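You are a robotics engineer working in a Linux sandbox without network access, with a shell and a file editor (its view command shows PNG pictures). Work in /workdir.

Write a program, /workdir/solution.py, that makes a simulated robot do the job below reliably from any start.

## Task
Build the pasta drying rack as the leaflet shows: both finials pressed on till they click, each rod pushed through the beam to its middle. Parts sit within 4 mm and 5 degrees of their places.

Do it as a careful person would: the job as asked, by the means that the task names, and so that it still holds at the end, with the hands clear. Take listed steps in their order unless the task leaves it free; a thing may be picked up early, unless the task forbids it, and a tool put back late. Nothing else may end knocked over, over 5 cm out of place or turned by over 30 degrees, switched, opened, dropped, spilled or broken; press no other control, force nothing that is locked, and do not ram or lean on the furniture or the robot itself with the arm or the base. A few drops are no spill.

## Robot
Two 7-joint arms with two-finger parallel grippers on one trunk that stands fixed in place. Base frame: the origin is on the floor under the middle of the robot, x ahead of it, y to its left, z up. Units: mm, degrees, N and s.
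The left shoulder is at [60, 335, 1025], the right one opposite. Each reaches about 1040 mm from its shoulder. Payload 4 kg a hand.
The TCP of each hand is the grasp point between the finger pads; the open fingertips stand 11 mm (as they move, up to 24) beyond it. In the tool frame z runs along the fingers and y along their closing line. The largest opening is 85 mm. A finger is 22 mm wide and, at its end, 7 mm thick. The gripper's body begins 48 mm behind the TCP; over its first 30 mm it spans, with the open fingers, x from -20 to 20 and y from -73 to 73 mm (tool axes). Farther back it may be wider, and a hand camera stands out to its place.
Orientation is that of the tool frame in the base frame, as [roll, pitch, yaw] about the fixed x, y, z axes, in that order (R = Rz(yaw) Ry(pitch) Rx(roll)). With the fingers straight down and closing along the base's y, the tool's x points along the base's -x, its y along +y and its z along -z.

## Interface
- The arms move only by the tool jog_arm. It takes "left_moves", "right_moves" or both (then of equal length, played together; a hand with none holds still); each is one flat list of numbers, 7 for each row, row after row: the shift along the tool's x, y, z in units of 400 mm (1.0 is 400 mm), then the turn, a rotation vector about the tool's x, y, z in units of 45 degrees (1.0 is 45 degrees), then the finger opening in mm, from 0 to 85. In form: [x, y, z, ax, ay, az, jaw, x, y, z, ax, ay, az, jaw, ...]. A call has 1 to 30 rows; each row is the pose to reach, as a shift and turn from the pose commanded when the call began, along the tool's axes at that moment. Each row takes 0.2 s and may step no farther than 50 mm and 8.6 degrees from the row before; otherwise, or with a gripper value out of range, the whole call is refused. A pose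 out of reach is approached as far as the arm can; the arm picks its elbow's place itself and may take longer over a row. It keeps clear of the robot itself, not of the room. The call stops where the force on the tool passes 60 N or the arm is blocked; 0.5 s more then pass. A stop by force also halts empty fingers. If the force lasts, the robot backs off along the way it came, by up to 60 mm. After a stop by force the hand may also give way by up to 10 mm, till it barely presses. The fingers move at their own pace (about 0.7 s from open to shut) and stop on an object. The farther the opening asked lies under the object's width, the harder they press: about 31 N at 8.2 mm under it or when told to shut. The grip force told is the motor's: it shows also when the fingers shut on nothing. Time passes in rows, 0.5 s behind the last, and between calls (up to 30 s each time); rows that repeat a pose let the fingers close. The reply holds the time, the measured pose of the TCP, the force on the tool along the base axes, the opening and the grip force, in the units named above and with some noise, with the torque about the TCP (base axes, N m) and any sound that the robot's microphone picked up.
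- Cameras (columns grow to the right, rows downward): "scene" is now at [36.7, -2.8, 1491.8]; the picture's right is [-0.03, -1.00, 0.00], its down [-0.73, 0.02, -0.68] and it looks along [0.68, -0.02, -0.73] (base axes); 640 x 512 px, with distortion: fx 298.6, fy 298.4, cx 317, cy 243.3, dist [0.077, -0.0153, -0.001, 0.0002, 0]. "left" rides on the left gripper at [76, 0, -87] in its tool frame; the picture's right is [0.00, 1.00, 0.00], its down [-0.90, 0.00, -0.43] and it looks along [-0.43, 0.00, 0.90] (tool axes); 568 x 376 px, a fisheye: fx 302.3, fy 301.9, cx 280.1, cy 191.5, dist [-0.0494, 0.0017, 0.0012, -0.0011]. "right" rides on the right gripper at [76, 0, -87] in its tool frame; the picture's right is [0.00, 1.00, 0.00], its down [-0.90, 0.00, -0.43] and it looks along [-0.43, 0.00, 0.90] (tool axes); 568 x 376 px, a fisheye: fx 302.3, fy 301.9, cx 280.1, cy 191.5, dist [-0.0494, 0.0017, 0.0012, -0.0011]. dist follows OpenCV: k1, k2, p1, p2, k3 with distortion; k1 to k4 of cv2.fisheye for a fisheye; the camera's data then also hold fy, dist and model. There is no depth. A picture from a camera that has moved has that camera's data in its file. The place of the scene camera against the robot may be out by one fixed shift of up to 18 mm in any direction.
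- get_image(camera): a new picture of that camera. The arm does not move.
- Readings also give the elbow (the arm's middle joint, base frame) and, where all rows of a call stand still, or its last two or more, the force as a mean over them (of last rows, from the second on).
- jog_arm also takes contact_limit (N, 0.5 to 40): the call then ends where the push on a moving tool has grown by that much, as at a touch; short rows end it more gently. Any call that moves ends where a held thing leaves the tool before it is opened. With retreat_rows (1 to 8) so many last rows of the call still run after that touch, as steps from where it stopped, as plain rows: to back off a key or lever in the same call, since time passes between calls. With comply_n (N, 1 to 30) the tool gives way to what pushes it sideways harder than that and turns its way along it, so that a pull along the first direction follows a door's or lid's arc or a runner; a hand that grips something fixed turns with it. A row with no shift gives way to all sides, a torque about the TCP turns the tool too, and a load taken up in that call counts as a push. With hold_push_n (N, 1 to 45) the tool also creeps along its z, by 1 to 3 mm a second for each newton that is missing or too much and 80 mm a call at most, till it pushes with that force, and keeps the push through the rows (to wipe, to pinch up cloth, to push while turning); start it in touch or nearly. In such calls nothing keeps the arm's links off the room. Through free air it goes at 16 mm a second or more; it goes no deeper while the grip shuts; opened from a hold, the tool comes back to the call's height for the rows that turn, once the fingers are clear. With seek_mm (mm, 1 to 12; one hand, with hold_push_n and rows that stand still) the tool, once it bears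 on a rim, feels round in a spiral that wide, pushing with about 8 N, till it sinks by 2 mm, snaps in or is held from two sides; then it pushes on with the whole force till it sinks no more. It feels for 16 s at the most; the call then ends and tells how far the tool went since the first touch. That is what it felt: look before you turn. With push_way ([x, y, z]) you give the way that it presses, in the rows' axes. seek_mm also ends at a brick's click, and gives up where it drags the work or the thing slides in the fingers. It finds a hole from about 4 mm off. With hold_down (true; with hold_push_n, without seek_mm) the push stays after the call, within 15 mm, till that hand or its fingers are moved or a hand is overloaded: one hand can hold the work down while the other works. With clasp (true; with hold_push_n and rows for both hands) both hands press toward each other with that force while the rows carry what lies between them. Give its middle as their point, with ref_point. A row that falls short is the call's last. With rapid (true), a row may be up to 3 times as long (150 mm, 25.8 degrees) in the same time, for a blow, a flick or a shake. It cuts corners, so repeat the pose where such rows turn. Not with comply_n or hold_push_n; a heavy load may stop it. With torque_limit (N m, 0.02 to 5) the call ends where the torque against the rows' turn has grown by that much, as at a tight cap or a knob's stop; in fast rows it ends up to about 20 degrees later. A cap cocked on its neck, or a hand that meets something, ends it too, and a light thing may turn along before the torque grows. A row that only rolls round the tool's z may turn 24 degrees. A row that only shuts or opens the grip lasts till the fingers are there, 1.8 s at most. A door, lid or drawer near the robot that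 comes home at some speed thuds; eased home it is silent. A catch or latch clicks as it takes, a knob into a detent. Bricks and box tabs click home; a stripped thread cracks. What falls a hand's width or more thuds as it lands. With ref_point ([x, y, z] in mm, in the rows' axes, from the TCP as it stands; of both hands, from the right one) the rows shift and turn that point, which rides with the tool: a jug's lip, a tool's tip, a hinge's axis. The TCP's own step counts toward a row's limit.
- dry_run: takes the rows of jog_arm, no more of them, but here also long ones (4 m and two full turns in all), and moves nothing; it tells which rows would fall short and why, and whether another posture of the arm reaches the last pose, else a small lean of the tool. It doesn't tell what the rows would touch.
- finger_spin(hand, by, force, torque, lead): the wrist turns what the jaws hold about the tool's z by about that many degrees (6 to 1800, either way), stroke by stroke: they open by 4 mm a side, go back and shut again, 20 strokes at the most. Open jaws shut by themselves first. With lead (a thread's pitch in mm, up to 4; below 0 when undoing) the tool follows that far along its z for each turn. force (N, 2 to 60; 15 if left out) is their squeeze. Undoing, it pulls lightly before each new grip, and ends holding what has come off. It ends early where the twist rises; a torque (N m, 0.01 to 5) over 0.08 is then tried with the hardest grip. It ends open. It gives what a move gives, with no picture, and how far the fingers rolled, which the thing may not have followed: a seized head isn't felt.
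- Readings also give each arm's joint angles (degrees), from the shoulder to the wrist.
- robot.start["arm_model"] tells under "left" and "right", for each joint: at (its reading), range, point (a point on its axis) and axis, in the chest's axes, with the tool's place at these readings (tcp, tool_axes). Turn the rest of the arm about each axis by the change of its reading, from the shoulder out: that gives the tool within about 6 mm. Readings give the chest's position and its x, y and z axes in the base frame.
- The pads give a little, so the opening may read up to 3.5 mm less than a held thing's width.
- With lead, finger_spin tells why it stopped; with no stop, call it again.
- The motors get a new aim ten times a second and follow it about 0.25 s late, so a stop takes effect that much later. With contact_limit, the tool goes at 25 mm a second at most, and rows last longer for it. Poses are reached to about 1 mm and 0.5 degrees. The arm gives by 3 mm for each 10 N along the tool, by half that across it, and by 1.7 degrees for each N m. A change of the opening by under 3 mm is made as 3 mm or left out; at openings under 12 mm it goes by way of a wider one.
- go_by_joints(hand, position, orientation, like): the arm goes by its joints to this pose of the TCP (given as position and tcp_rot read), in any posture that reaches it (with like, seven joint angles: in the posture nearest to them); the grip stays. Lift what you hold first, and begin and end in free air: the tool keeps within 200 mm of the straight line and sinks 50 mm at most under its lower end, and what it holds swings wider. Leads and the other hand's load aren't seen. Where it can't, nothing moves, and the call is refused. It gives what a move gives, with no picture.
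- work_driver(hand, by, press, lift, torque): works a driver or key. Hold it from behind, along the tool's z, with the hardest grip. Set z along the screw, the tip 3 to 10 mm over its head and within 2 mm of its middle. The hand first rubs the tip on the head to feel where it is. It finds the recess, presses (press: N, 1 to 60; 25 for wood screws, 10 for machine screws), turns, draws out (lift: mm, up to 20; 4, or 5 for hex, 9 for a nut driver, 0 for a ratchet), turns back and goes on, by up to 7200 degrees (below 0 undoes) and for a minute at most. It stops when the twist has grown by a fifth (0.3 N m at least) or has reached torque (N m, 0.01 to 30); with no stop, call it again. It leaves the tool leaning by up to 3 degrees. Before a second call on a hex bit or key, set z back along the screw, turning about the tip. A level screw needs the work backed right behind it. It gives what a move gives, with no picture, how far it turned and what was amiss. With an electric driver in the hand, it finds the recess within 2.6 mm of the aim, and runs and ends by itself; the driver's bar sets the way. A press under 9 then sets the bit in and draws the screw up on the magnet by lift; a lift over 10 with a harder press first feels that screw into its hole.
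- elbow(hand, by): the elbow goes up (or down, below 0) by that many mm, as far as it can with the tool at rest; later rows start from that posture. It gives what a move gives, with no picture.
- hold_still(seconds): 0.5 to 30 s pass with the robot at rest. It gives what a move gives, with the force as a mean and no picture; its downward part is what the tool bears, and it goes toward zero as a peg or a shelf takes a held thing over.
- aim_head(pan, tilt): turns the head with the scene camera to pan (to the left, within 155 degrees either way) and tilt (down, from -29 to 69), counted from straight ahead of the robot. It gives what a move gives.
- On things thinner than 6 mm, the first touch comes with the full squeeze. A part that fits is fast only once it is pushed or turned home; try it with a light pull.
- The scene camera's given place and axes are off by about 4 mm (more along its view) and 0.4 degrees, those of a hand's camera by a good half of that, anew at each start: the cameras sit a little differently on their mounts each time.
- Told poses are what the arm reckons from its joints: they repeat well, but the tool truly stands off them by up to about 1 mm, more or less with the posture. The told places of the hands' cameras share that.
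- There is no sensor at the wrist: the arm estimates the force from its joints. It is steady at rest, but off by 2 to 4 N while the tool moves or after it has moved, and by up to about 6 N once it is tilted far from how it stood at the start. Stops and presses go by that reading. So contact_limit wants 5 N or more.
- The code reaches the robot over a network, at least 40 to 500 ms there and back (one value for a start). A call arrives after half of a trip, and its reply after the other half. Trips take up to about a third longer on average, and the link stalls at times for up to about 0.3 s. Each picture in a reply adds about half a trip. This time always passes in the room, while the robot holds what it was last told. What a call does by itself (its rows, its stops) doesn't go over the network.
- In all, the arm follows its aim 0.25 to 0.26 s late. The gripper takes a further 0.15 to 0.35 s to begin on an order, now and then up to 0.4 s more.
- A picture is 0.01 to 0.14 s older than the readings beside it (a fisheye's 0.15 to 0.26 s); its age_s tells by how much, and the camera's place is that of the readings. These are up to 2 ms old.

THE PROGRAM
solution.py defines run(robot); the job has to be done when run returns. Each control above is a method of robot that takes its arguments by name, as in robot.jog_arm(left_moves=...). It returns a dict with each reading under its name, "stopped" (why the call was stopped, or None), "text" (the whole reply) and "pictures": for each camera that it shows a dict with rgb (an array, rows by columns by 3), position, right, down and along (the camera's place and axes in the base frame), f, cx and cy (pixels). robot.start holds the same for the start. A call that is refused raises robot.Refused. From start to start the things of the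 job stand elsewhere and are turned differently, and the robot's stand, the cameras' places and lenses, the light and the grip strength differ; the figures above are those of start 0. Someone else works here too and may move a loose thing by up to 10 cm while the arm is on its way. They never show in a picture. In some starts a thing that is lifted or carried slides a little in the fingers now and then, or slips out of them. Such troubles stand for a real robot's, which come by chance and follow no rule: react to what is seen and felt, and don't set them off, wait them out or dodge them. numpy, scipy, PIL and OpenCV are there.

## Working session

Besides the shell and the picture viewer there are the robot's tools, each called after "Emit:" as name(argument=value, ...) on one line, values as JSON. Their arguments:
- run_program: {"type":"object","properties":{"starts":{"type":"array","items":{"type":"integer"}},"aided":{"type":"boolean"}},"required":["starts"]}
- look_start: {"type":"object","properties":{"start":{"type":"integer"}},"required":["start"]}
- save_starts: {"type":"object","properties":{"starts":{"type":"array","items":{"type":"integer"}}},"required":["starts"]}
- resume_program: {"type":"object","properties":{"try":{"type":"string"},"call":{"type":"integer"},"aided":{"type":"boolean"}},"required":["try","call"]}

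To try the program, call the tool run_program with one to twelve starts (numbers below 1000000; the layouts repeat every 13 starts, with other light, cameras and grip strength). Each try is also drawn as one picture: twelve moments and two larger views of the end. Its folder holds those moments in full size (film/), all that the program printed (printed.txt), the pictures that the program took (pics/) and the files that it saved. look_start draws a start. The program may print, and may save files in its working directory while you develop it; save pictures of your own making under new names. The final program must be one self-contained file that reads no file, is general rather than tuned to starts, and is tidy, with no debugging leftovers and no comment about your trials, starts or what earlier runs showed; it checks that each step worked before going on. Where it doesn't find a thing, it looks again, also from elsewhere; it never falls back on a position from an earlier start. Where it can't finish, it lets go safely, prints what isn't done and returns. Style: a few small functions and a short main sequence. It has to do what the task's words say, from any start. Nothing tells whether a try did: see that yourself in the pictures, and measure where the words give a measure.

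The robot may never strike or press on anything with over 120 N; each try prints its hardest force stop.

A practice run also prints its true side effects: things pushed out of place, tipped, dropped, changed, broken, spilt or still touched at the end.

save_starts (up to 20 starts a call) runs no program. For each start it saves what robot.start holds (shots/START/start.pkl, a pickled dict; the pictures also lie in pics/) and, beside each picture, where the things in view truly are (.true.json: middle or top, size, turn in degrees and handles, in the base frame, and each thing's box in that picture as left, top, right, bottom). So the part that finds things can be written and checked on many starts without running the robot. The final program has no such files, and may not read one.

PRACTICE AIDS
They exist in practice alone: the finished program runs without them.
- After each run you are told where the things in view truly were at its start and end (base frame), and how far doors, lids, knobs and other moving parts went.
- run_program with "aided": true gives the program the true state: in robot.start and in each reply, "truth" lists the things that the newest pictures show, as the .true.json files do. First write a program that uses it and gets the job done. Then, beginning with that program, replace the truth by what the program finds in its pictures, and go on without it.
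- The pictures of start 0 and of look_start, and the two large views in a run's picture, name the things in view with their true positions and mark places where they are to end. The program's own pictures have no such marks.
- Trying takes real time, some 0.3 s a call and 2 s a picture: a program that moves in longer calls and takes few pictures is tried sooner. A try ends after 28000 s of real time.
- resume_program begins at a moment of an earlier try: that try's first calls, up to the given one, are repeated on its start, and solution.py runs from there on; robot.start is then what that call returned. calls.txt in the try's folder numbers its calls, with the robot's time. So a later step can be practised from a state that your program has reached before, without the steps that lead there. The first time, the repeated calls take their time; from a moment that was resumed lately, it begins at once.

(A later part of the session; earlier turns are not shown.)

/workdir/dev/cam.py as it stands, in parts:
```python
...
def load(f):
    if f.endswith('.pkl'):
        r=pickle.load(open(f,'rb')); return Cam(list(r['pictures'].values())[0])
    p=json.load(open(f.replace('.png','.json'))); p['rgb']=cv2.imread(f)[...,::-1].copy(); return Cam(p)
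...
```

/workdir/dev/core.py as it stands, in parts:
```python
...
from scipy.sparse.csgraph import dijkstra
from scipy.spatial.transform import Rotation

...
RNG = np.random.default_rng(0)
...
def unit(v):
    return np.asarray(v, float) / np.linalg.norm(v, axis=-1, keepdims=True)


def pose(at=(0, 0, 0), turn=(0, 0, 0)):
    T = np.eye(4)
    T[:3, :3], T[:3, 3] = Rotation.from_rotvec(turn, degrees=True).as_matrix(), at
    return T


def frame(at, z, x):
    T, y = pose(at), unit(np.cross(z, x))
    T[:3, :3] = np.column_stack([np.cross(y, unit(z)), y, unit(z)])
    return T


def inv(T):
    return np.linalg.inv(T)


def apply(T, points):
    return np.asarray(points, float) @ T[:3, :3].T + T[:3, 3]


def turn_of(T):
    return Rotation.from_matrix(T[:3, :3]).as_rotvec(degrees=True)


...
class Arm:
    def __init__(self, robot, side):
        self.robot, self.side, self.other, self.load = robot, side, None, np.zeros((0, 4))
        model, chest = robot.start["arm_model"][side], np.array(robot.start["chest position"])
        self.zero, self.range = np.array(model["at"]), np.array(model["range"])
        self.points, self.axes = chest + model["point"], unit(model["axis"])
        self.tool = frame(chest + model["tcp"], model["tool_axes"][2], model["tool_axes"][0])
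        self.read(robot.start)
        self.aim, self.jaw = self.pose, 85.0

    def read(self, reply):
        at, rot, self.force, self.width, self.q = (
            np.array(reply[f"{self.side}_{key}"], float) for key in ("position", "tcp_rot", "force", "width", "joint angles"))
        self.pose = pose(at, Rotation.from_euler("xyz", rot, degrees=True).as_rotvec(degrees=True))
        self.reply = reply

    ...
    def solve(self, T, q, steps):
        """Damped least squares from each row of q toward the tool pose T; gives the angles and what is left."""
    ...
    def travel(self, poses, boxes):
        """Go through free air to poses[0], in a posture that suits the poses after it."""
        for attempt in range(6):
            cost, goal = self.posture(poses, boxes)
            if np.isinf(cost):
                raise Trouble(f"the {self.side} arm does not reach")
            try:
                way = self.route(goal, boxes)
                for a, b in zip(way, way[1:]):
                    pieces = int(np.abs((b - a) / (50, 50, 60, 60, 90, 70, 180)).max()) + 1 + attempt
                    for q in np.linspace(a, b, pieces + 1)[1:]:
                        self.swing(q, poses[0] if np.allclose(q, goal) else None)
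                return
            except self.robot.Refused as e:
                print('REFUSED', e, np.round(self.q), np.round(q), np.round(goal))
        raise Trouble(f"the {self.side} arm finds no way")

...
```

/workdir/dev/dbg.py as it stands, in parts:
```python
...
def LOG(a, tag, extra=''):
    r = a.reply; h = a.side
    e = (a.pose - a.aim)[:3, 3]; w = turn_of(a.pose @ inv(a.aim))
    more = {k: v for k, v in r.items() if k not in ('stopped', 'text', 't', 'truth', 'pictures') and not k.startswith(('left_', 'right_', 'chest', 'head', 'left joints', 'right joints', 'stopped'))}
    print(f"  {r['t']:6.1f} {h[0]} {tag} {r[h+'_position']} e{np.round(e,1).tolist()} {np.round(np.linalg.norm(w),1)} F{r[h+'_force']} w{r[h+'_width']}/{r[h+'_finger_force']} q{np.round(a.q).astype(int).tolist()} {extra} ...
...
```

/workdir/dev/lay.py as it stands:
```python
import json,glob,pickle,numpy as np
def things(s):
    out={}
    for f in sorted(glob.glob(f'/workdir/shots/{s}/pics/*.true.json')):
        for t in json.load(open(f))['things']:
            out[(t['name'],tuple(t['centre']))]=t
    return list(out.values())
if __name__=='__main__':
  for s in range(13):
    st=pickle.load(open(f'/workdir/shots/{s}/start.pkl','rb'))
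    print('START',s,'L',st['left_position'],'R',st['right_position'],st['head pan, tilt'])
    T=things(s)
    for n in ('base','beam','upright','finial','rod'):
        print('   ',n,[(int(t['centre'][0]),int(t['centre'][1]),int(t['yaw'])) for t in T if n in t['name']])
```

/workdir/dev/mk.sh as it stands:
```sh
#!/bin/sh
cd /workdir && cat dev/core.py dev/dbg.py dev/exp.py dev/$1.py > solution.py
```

View /workdir/pics/a.png

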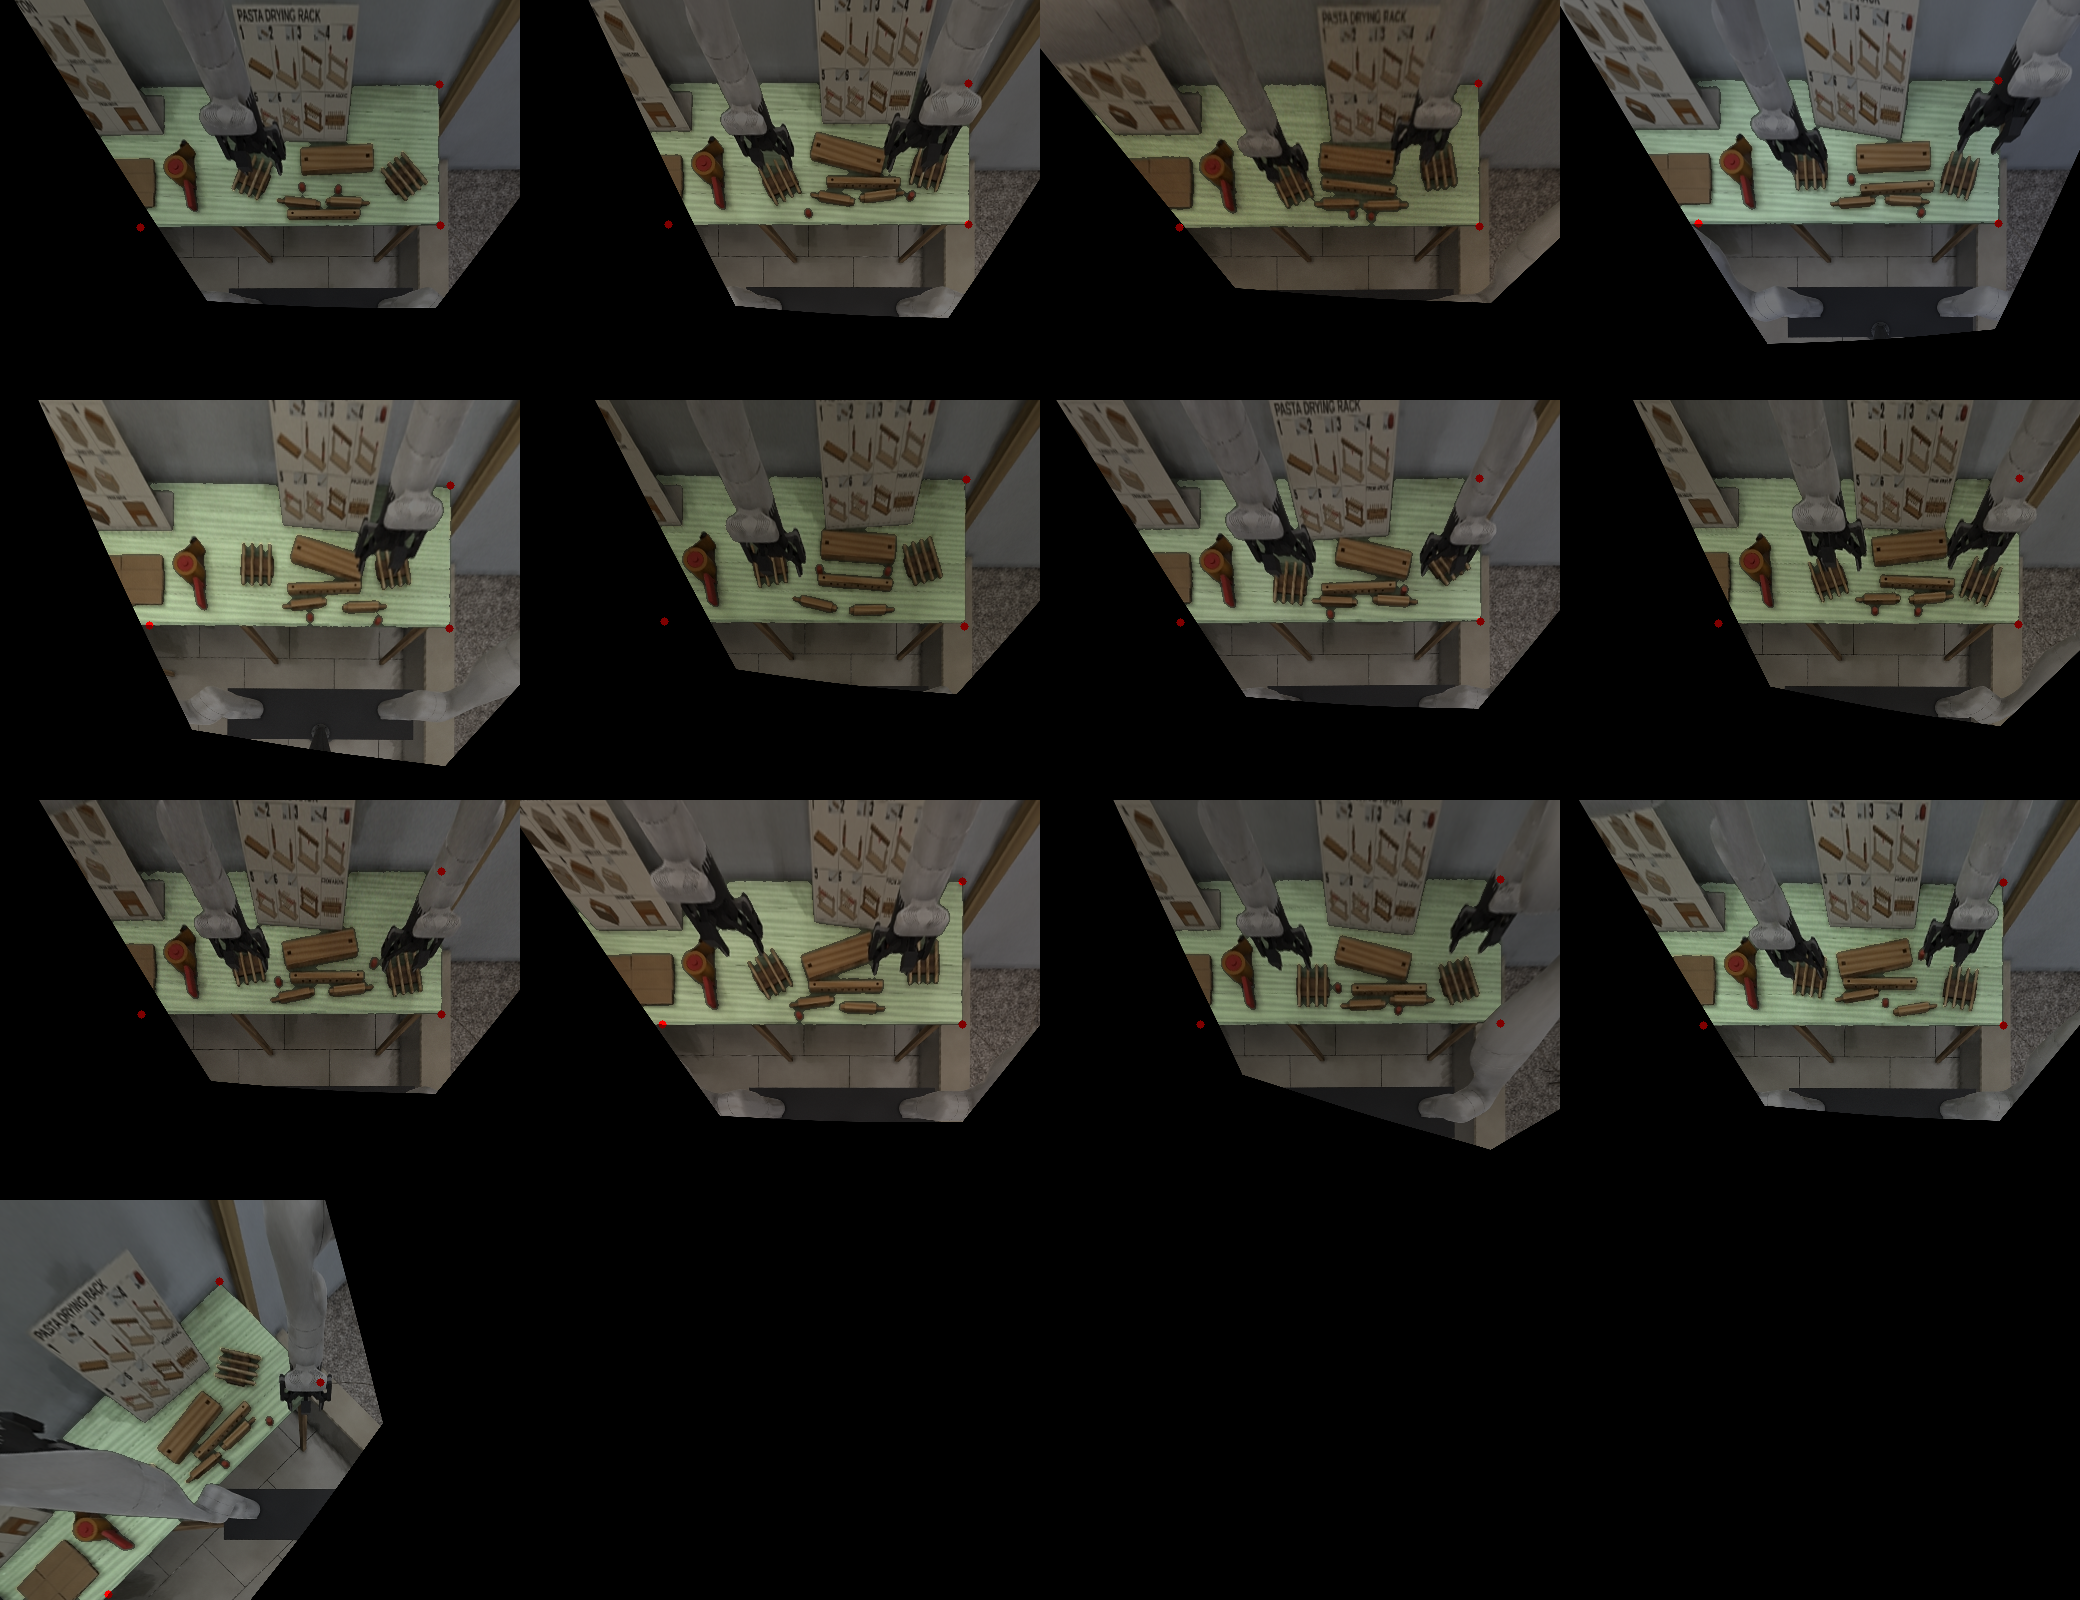

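```bash
cd /workdir && python - <<'E'
import cv2,numpy as np
rows=[]
for s,c in ((0,'left'),(3,'right'),(7,'left'),(12,'right')):
    im=cv2.imread(f'shots/{s}/pics/000_{c}.png')
    cr=np.hstack([im[215:376,70:210],im[215:376,350:490]])
    cr=(255*(cr/255.)**0.6).astype(np.uint8)
    rows.append(cv2.resize(cr,None,fx=3.4,fy=3.4,interpolation=cv2.INTER_CUBIC))
cv2.imwrite('pics/a.png',np.vstack([np.hstack(rows[:2]),np.hstack(rows[2:])]))
E
```

```text
(no output)
```

View /workdir/pics/a.png

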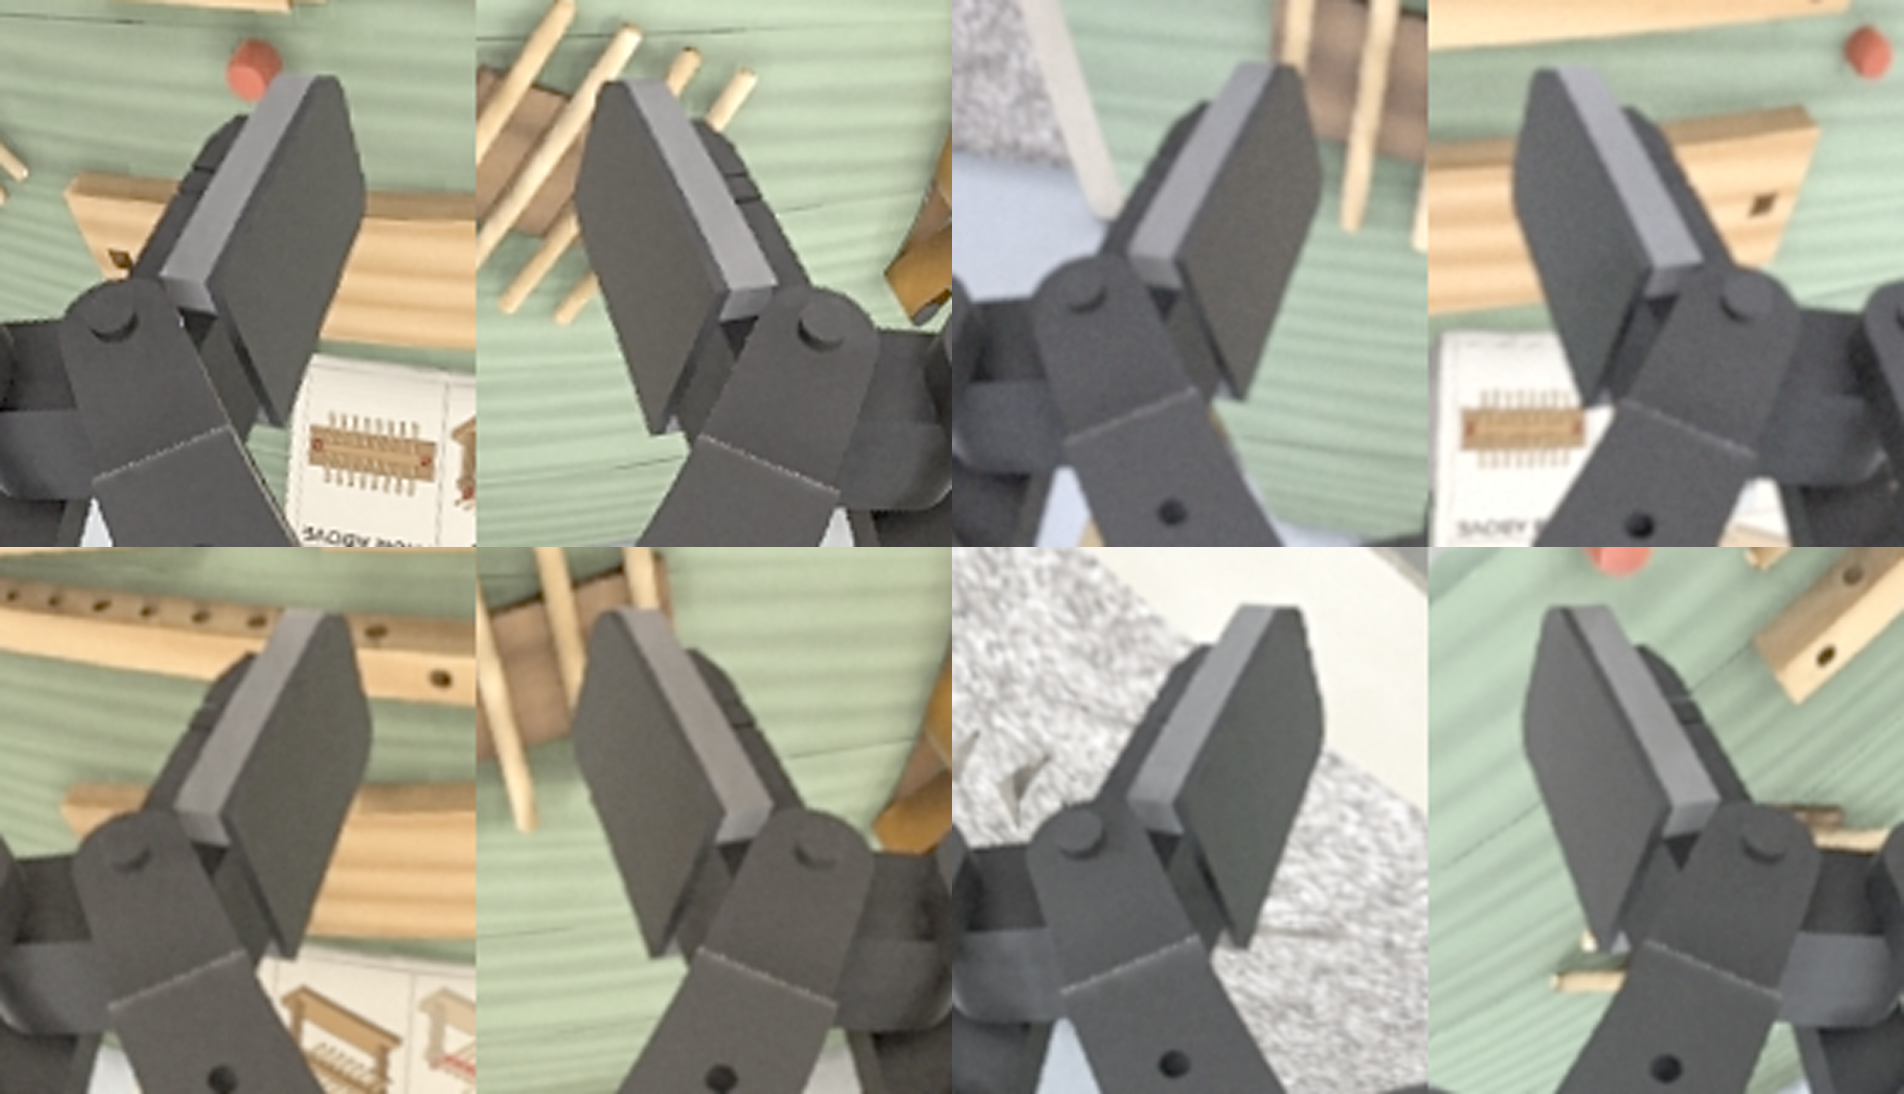

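```bash
cd /workdir && python - <<'E'
s=open('dev/core.py').read()
import re
s=re.sub(r"\n *LOG\(.*\)","",s)
s=s.replace("except self.robot.Refused as e:\n                print('REFUSED', e, np.round(self.q), np.round(q), np.round(goal))","except self.robot.Refused:\n                continue")
s=s.replace("from scipy.spatial.transform","from scipy.spatial import ConvexHull\nfrom scipy.spatial.transform")
open('dev/core.py','w').write(s)
E
cat > dev/vision.py <<'E'


# ---------------------------------------------------------------- shapes: convex solids, in each part's own frame

class Solid:
    """A convex body: its faces, and marks along its edges with the two faces that meet there."""

    def __init__(self, corners, hides=True):
        hull, marks = ConvexHull(corners), []
        self.corners, self.hides, self.faces = hull.points, hides, np.unique(hull.equations.round(5), axis=0)
        for i, k in np.ndindex(hull.neighbors.shape):
            one, two = hull.equations[[i, hull.neighbors[i, k]], :3]
            if i < hull.neighbors[i, k] and one @ two < 0.9999:
                a, b = hull.points[np.delete(hull.simplices[i], k)]
                count = int(np.linalg.norm(b - a) / 4) + 1
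                marks += [(a + (b - a) * (n + 0.5) / count, (b - a) / count, one, two) for n in range(count)]
        self.marks = np.array(marks)

    def covers(self, eye, points):
        """Which of the points this body hides from the eye."""
        start = self.faces[:, :3] @ eye + self.faces[:, 3] + 0.3
        change = (points - eye) @ self.faces[:, :3].T
        share = -start / np.where(change == 0, 1e-9, change)
        return np.where(change < 0, share, 0).max(1) < np.where(change >= 0, share, 1).min(1).clip(max=1)


def block(at, size, hides=True):
    return Solid(np.add(at, (np.array(list(np.ndindex(2, 2, 2))) - 0.5) * size), hides)


def lathe(at, axis, profile, hides=True):
    """A turned body from pairs of (place along the axis, diameter)."""
    angles = np.radians(np.arange(0, 360, 15))
    rings = [(d / 2 * np.cos(a), d / 2 * np.sin(a), h) for h, d in profile for a in angles]
    return Solid(apply(frame(at, axis, Y), rings), hides)


def fingers(opening):
    tip, bodies = 11 + 13 * np.sqrt(1 - min(opening / 86, 1) ** 2), []
    for side in (1, -1):
        for x, y, z in ((11, (0, 12), (-40, 0)), (16, (3, 24), (-62, -40)), (19, (14, 48), (-70, -44))):
            bodies.append(block((0, side * (opening / 2 + np.mean(y)), tip + np.mean(z)), (2 * x, np.ptp(y), np.ptp(z))))
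    return bodies


SPAN, HOLES = 150.0, 33.0 * np.arange(3.5, -4, -1)
PIN = ((0, 12), (41.5, 12), (44, 8))
SHAPES = {
    "base": [block((0, 0, 0), (110, 350, 27))] + [block((0, y, 13.5), (19, 19, 0.02), False) for y in (SPAN, -SPAN)],
    "upright": [block((0, 0, -11.5), (28, 28, 150)), block((0, 0, -97), (18, 18, 21)), lathe((0, 0, 63.5), Z, PIN)],
    "beam": [block((0, 0, 0), (28, 350, 30))]
            + [lathe((0, y, 0), X, ((-14, 12.6), (14, 12.6)), False) for y in HOLES]
            + [lathe((0, y, 0), Z, ((-15, 13), (15, 13)), False) for y in (SPAN, -SPAN)],
    "finial": [lathe((0, 0, 0), Z, ((-14, 23), (-7, 27), (0, 28), (7, 26.5), (14, 21)))],
    "rod": [lathe((0, 0, 0), X, ((-100, 9.5), (-98.5, 12), (98.5, 12), (100, 9.5)))],
}
PADS = [block((0, side * 46.25, -7.75), (22, 7.5, 37.5)) for side in (1, -1)]


# ---------------------------------------------------------------- pictures

class View:
    """A picture with its camera; `bodies` lists the (solids, pose) that are known to hide things in it."""

    def __init__(self, picture, mount=np.eye(4)):
        self.rgb = cv2.GaussianBlur(picture["rgb"].astype(np.float32), (0, 0), 0.6)
        self.pose = frame(picture["position"], picture["along"], picture["right"]) @ mount
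        self.focal, self.middle = np.array([picture["f"], picture["fy"]]), np.array([picture["cx"], picture["cy"]])
        self.dist, self.fisheye, self.bodies = picture["dist"], picture["model"] == "fisheye", []

    def pixels(self, points):
        p, k = apply(inv(self.pose), points), self.dist
        radius = np.hypot(p[..., :1], p[..., 1:2]) + 1e-9
        angle, way = np.arctan2(radius, p[..., 2:]), p[..., :2] / radius
        if self.fisheye:
            flat = way * angle * np.polyval([*k[::-1], 1], angle ** 2)
        else:
            r, slant = np.tan(np.minimum(angle, 1.1)), np.array([k[3], k[2]])
            flat = way * r * np.polyval([k[4], k[1], k[0], 1], r * r) + r * r * (slant + 2 * way * (way @ slant)[..., None])
        return np.where(angle < 0.98, flat * self.focal + self.middle, -999)

    def colours(self, pixels):
        """Colours at these pixels; not a number outside the picture."""
        return cv2.remap(self.rgb, pixels.astype(np.float32), None, cv2.INTER_LINEAR, borderValue=(np.nan,) * 3)

    def outline(self, solids, T):
        """The visible edge marks of a shape at pose T: their places and their steps along the edge."""
        marks = np.concatenate([solid.marks for solid in solids])
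        sight = unit(apply(inv(T), self.pose[:3, 3]) - marks[:, 0])
        facing = np.einsum("nij,nj->ni", marks[:, 2:], sight)
        sharp = np.einsum("ni,ni->n", marks[:, 2], marks[:, 3]) < 0.3
        marks = marks[(facing.prod(1) < 0) | (sharp & (facing.min(1) > 0.15))]
        points = apply(T, marks[:, 0])
        seen = np.isfinite(self.colours(self.pixels(points)[None])[0, :, 0])
        for bodies, place in [(solids, T)] + self.bodies:
            eye, local = apply(inv(place), self.pose[:3, 3]), apply(inv(place), points)
            for body in bodies:
                if body.hides:
                    seen &= ~body.covers(eye, local)
        return points[seen], marks[seen, 1] @ T[:3, :3].T

    def edges(self, points, steps, reach):
        """Edge strength along each mark's normal, in half pixels from -reach to reach; and the normals."""
        at = self.pixels(points)
        along = unit(self.pixels(points + 0.01 * steps) - at + 1e-9)
        normal = along[:, ::-1] * (1, -1)
        line = at[:, None] + np.arange(-reach - 0.5, reach + 1, 0.5)[:, None] * normal[:, None]
        colour = np.mean([self.colours(line + side * along[:, None]) for side in (-1.5, 0, 1.5)], 0)
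        change = (colour[:, 2:] - colour[:, :-2]) @ np.array([(0.33, 3, 0), (0.33, -3, 1.5), (0.33, 0, -1.5)])
        return np.nan_to_num(np.linalg.norm(change, axis=-1)), normal

    def fit(self, solids, T, slack, pivot=None):
        """The pose near T at which a shape's edges match the picture, and the share of them that do.

        slack: how far it may be off (mm and degrees) along and about the axes of pivot."""
        pivot = pose(T[:3, 3]) if pivot is None else pivot
        slack, change, share = np.array(slack, float), np.zeros(6), 0.0
        for turn in range(8):
            now = pivot @ pose(change[:3], change[3:]) @ inv(pivot) @ T
            points, steps = self.outline(solids, now)
            if len(points) < 12:
                return T, 0.0
            reach = (40, 12)[turn] if turn < 2 else 3
            strength, normal = self.edges(points, steps, reach)
            moved = [pivot @ pose(*nudge.reshape(2, 3)) @ inv(pivot) for nudge in 0.01 * np.eye(6)]
            slope = np.array([((self.pixels(apply(M, points)) - self.pixels(points)) * normal).sum(1) for M in moved]).T
            slope = np.where(np.abs(slope) < 1, 100 * slope, 0)
            weight = np.linalg.norm(self.pixels(points + 0.01 * steps) - self.pixels(points), axis=1).clip(0, 0.05) / 0.05
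            if turn < 2:
                change = best_vote(strength, slope, weight, change, slack, slack / (1, 4)[turn])
                continue
            offset, height = nearest_peak(strength)
            weight, scale = weight * height / (height + 12), (1.5, 1.0, 0.7, 0.5, 0.5, 0.5)[turn - 2]
            share = np.average((np.abs(offset) < 1.2) & (height > 6), weights=np.linalg.norm(steps, axis=1))
            weight = weight / (1 + (offset / scale) ** 2) ** 2
            change = change + np.linalg.solve(slope.T * weight @ slope + np.diag(slack ** -2),
                                              slope.T * weight @ offset - change / slack ** 2)
        return pivot @ pose(change[:3], change[3:]) @ inv(pivot) @ T, share


def best_vote(strength, slope, weight, change, slack, spread):
    """Search the changes of a pose, coarse to fine, for the one that puts most marks on an edge."""
    votes, middle = strength / (strength + 15), strength.shape[1] // 2
    trials = change + RNG.normal(0, spread, (2500, 6)) * (np.arange(2500) > 0)[:, None]
    for blur in (5, 3, 2, 1):
        soft = ndimage.gaussian_filter1d(ndimage.maximum_filter1d(votes, blur, axis=1), blur, axis=1)
        index = (middle + 0.5 + 2 * (trials - change) @ slope.T).clip(0, 2 * middle).astype(int)
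        score = soft[np.arange(len(soft)), index] @ weight / weight.sum() - 0.004 * ((trials / slack) ** 2).sum(1)
        best, spread = trials[np.argsort(-score)[:30]], spread / 2.5
        trials = np.vstack([best, np.repeat(best, 30, 0) + RNG.normal(0, spread / 2, (900, 6))])
    return best[0]


def nearest_peak(strength):
    """Offset in pixels and height of the edge that each mark most likely belongs to."""
    before, here, after = strength[:, :-2], strength[:, 1:-1], strength[:, 2:]
    offset = (np.arange(here.shape[1]) - here.shape[1] // 2 + (after - before) / (2 * np.maximum(2 * here - before - after, 1e-6))) / 2
    height = here * (here > before) * (here >= after) * (before * after > 0)
    pick = np.arange(len(here)), (height / (1 + offset ** 2 / 2)).argmax(1)
    return np.where(height[pick] > 0, offset[pick], 9), height[pick]
E
cat > dev/h.py <<'E'
import sys,pickle,glob,json,time
sys.path.insert(0,'/workdir/dev')
exec(open('/workdir/dev/core.py').read()+open('/workdir/dev/vision.py').read())
from lay import things
np.set_printoptions(precision=2,suppress=True,linewidth=200)
def start(s): return pickle.load(open(f'/workdir/shots/{s}/start.pkl','rb'))
def toolpose(r,side): return pose(r[side+'_position'],Rotation.from_euler('xyz',r[side+'_tcp_rot'],degrees=True).as_rotvec(degrees=True))
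def draw(v,items,sc=2,crop=None):
    im=cv2.resize(np.clip(v.rgb,0,255).astype(np.uint8)[...,::-1],None,fx=sc,fy=sc,interpolation=cv2.INTER_CUBIC)
    for solids,T,col in items:
        p,_=v.outline(solids,T)
        for u in (v.pixels(p)+.5)*sc-.5: cv2.circle(im,(int(u[0]*16),int(u[1]*16)),12,col,-1,cv2.LINE_AA,4)
    if crop: im=im[int(crop[1]*sc):int(crop[3]*sc),int(crop[0]*sc):int(crop[2]*sc)]
    return im
def show(ims,cols):
    h=max(i.shape[0] for i in ims); w=max(i.shape[1] for i in ims); rows=(len(ims)+cols-1)//cols
    M=np.zeros((rows*h,cols*w,3),np.uint8)
    for k,i in enumerate(ims): M[k//cols*h:k//cols*h+i.shape[0],k%cols*w:k%cols*w+i.shape[1]]=i
    cv2.imwrite('/workdir/pics/a.png',M)
def six(T): return np.concatenate([T[:3,3],turn_of(T)])
E
cat > dev/t5.py <<'E'
from h import *
ims=[];D=[]
for s in range(13):
    st=start(s)
    for side in ('left','right'):
        v=View(st['pictures'][side]); T=toolpose(st,side); t=time.time()
        F,q=v.fit(PADS,T,(3,3,3,.25,.25,.25),T)
        d=six(inv(T)@F); D.append(d)
        print(s,side,st[side+'_width'],d,round(q,2),round(time.time()-t,2))
        if s<2: ims.append(draw(v,[(PADS,F,(0,0,255))],3,(110,215,450,376)))
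print(np.mean(D,0),np.std(D,0))
show(ims,2)
E
cd dev && python t5.py
```

```text
0 left 85.3 [ 2.9  -1.2  -4.61 -0.08  0.01  0.07] 0.42 0.03
0 right 85.3 [-1.23  2.91 -3.4  -0.02  0.01  0.03] 0.5 0.02
1 left 85.3 [ 3.23 -0.88  3.36  0.04 -0.   -0.01] 0.4 0.02
1 right 85.3 [ 1.84 -2.01  0.68  0.01 -0.    0.01] 0.4 0.02
2 left 85.0 [ 2.39 -2.16  0.57  0.03 -0.   -0.  ] 0.38 0.02
2 right 85.0 [ 0.99  0.8   1.44  0.01 -0.01  0.02] 0.38 0.02
3 left 85.2 [ 3.25 -0.93  3.13  0.02 -0.01  0.01] 0.43 0.02
3 right 85.2 [ 2.75 -0.81 -0.83 -0.01 -0.01  0.02] 0.35 0.02
4 left 85.3 [ 2.8   0.44 -0.56 -0.05  0.    0.02] 0.39 0.02
4 right 85.3 [ 1.76  3.25 -0.12 -0.05 -0.01  0.03] 0.43 0.02
5 left 85.0 [ 2.06  1.94  3.82  0.05 -0.01 -0.02] 0.36 0.02
5 right 85.0 [ 4.95 -1.39 -2.62 -0.01 -0.01  0.01] 0.39 0.02
6 left 85.1 [ 3.15 -0.39 -1.31 -0.03  0.    0.03] 0.4 0.02
6 right 85.1 [1.58 1.05 2.69 0.   0.   0.  ] 0.36 0.02
7 left 85.2 [ 4.8  -0.47 -2.37  0.01  0.    0.  ] 0.41 0.02
7 right 85.2 [ 2.84 -1.97  1.41 -0.02 -0.    0.01] 0.42 0.02
8 left 85.2 [ 1.9   1.37 -2.45 -0.03  0.01  0.02] 0.45 0.02
8 right 85.2 [ 2.59  0.37  3.18  0.05 -0.01 -0.02] 0.43 0.02
9 left 85.1 [ 0.92  0.02 -0.41 -0.02 -0.01  0.01] 0.4 0.02
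9 right 85.1 [ 2.07  1.78 -2.7  -0.   -0.01  0.01] 0.35 0.02
10 left 85.2 [ 3.98 -2.27 -1.51  0.02  0.    0.01] 0.42 0.02
10 right 85.2 [ 1.73  1.29  1.26 -0.03 -0.01  0.01] 0.38 0.02
11 left 85.2 [ 4.36  0.67 -2.37  0.01 -0.01  0.  ] 0.39 0.02
11 right 85.2 [ 3.8  -1.81 -0.28 -0.02 -0.01  0.03] 0.4 0.02
12 left 85.2 [ 0.1   2.    2.76 -0.01 -0.    0.  ] 0.4 0.02
12 right 85.2 [ 3.91 -2.05 -0.87  0.05 -0.01 -0.02] 0.36 0.02
[ 2.52 -0.02 -0.08 -0.   -0.    0.01] [1.39 1.61 2.3  0.03 0.01 0.02]
```

View /workdir/pics/a.png

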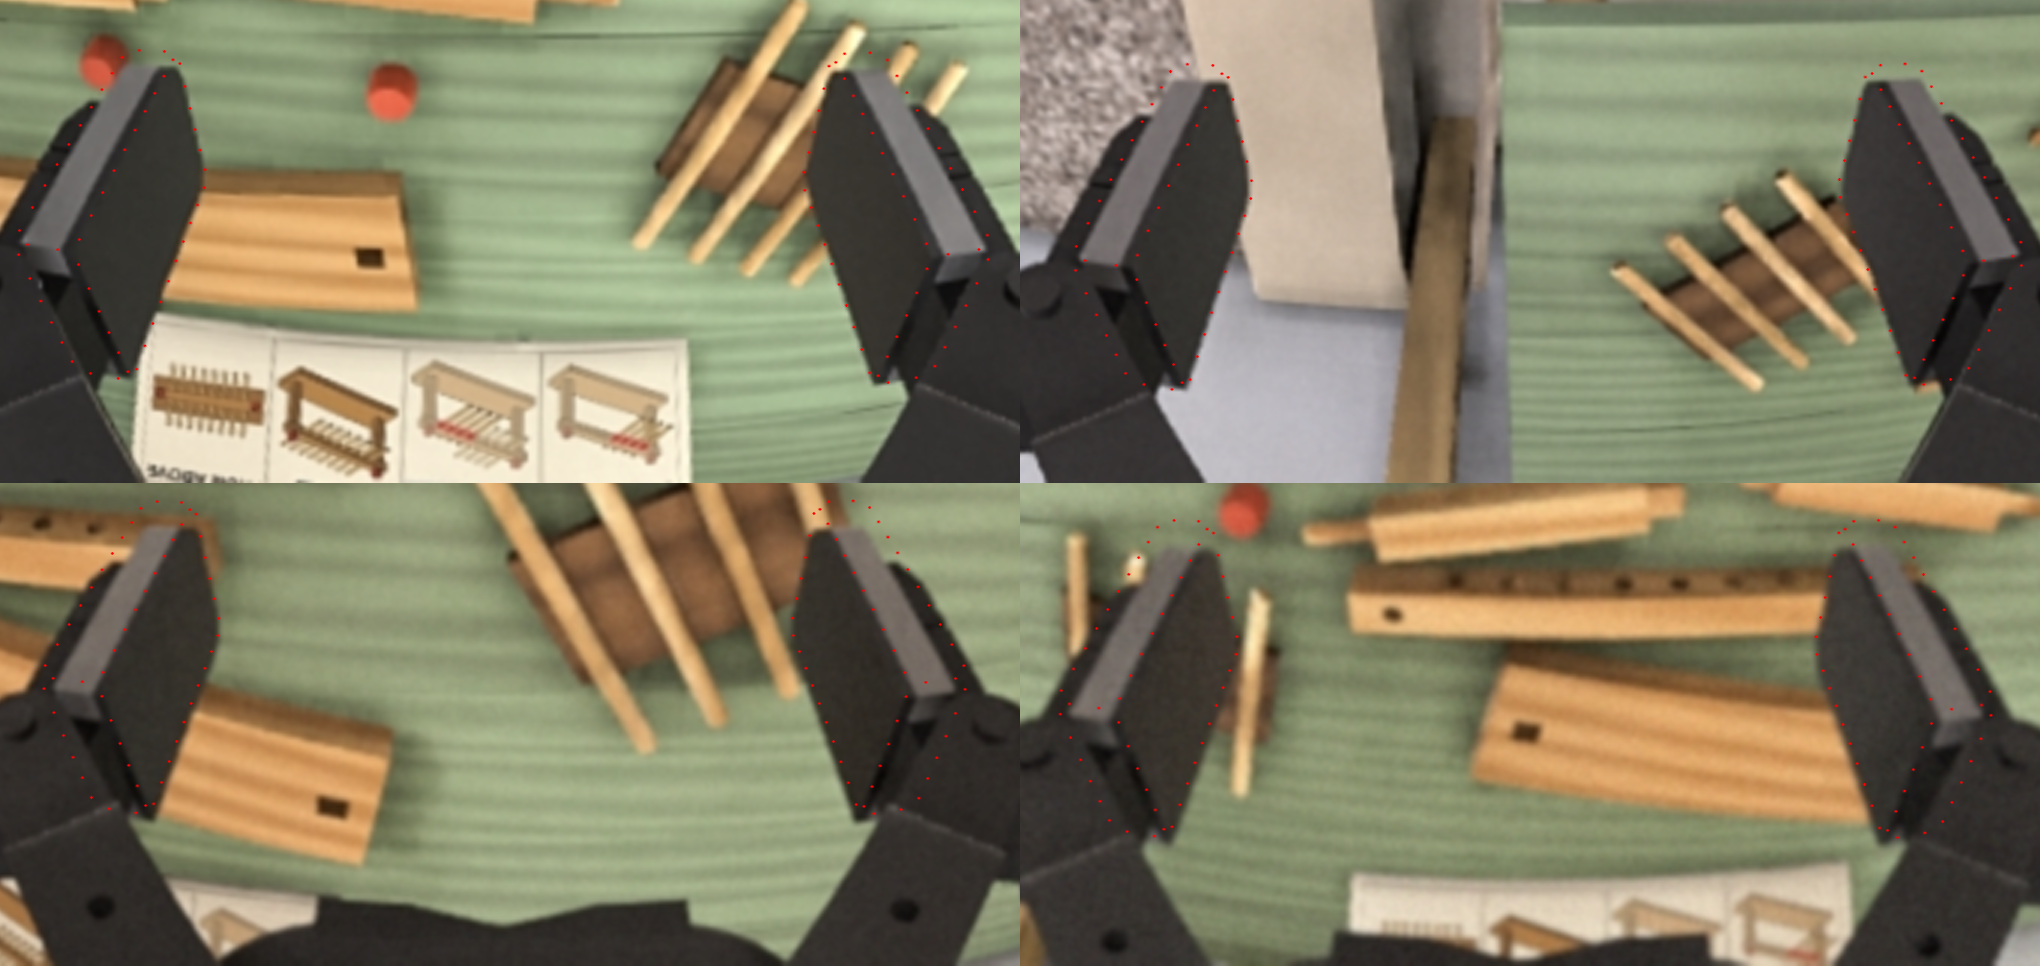

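```bash
cd /workdir/dev && cat > t6.py <<'E'
from h import *
from scipy.optimize import least_squares
def moved(solids,T): return [Solid(apply(T,s.corners),s.hides) for s in solids]
B0=pose((794,-82,753.5),(0,0,2.9))
data={'left':[],'right':[]}
def add(pic,side,tool,w,stage):
    v=View(pic); v.bodies=[(fingers(w),tool)]
    if stage>=1: v.bodies+=[(SHAPES['upright'],B0@pose((0,y,100))) for y in (150,-150)]
    if stage>=2: v.bodies+=[(SHAPES['beam'],B0@pose((0,0,178.5)))]
    F,q=v.fit(SHAPES['base'],B0,(4,4,4,.5,.5,.5),v.pose)
    p,st=v.outline(SHAPES['base'],F)
    if len(p)<30 or q<.5: print('skip',len(p),q); return
    s,n=v.edges(p,st,3); o,h=nearest_peak(s); ok=(abs(o)<1.2)&(h>10)
    data[side].append((pic,apply(inv(F),p[ok]),v.pixels(p[ok])+o[ok,None]*n[ok],n[ok]))
    print(side,len(p),round(q,2),six(inv(B0)@F),np.std(o[ok]).round(2))
    return draw(v,[(SHAPES['base'],F,(0,0,255))],1.6)
ims=[]
st=start(0); ims.append(add(st['pictures']['left'],'left',toolpose(st,'left'),85,0))
for f in ['011_start0/leftup','011_start0/rightup','011_start0/bgrip','012_start0/bdone','013_start0/leftfpre','013_start0/leftfgrip','014_start0/leftfdone','015_start0/rightfover','015_start0/rightfdone','015_start0/r0pre','015_start0/r0lift','015_start0/r0near','015_start0/r0done','012_start0/hdone']:
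    r=pickle.load(open(f'/workdir/runs/{f}.pkl','rb')); side,pic=list(r['pictures'].items())[0]
    print(f,end=' '); ims.append(add(pic,side,r['pose'],r['last'][side+'_width'],1 if f<'012' or 'hdone' in f else 2))
def res(x):
    B=B0@pose(x[:3],(0,0,x[3])); out=[x[2:3]*3]
    for k,side in enumerate(data):
        M=pose(x[4+6*k:7+6*k],x[7+6*k:10+6*k])
        for pic,P,uv,n in data[side]:
            v=View.__new__(View); v.pose=frame(pic['position'],pic['along'],pic['right'])@M; v.focal,v.middle=np.array([pic['f'],pic['fy']]),np.array([pic['cx'],pic['cy']]); v.dist=pic['dist']; v.fisheye=True
            out.append(((v.pixels(apply(B,P))-uv)*n).sum(1)*np.sqrt(50/len(P)))
    return np.concatenate(out)
r=least_squares(res,np.zeros(16),loss='soft_l1'); print(r.x[:4],r.x[4:10],r.x[10:],np.std(r.fun))
pickle.dump({'left':pose(r.x[4:7],r.x[7:10]),'right':pose(r.x[10:13],r.x[13:16])},open('mount0.pkl','wb'))
show([i for i in ims if i is not None][:6],2)
E
python t6.py
```

```text
left 247 0.91 [-1.76 -2.29 -0.34 -0.05  0.04 -0.2 ] 0.36
011_start0/leftup left 329 0.7 [-2.71  0.76 -3.18  0.15 -0.04  0.  ] 0.31
011_start0/rightup right 296 0.96 [ 3.82  1.97 -0.87  0.12 -0.53 -0.06] 0.49
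011_start0/bgrip left 55 0.95 [ 2.32 -1.25  5.83 -0.15 -0.31 -0.04] 0.06
012_start0/bdone right 134 0.8 [-1.76 -0.05  1.67  0.05 -0.26 -0.06] 0.1
013_start0/leftfpre left 172 0.96 [ 2.23  0.71  2.1  -0.04 -1.03  0.01] 0.34
013_start0/leftfgrip left 136 0.99 [ 3.19  0.92  1.73 -0.06 -1.19 -0.  ] 0.25
014_start0/leftfdone left 125 0.98 [-1.09  0.9   4.53 -0.08 -0.04 -0.47] 0.29
015_start0/rightfover right 77 0.64 [-0.54 -1.28  2.45  0.03 -0.    0.11] 0.27
015_start0/rightfdone right 120 0.99 [ 0.13 -1.63  2.68 -0.01 -0.05  0.18] 0.3
015_start0/r0pre left 150 0.95 [ 0.15 -4.06  3.43 -0.3  -0.22 -0.05] 0.54
015_start0/r0lift left 262 0.97 [ 1.54 -1.12  4.41 -0.21 -0.32 -0.  ] 0.46
015_start0/r0near left 306 0.91 [ 0.26 -0.75  5.63 -0.14 -0.55 -0.09] 0.46
015_start0/r0done left 240 0.9 [-1.91  2.37  2.92  0.01  0.01 -0.01] 0.3
012_start0/hdone right 60 0.54 [ 3.19 -0.74  2.4  -0.06 -0.24  0.01] 0.17
[ 0.31  0.36  0.8  -0.11] [ 0.37  0.12  2.03 -0.32  0.18 -0.3 ] [-0.23 -0.4   0.25  0.15 -0.11  0.17] 15.249208843894298
```

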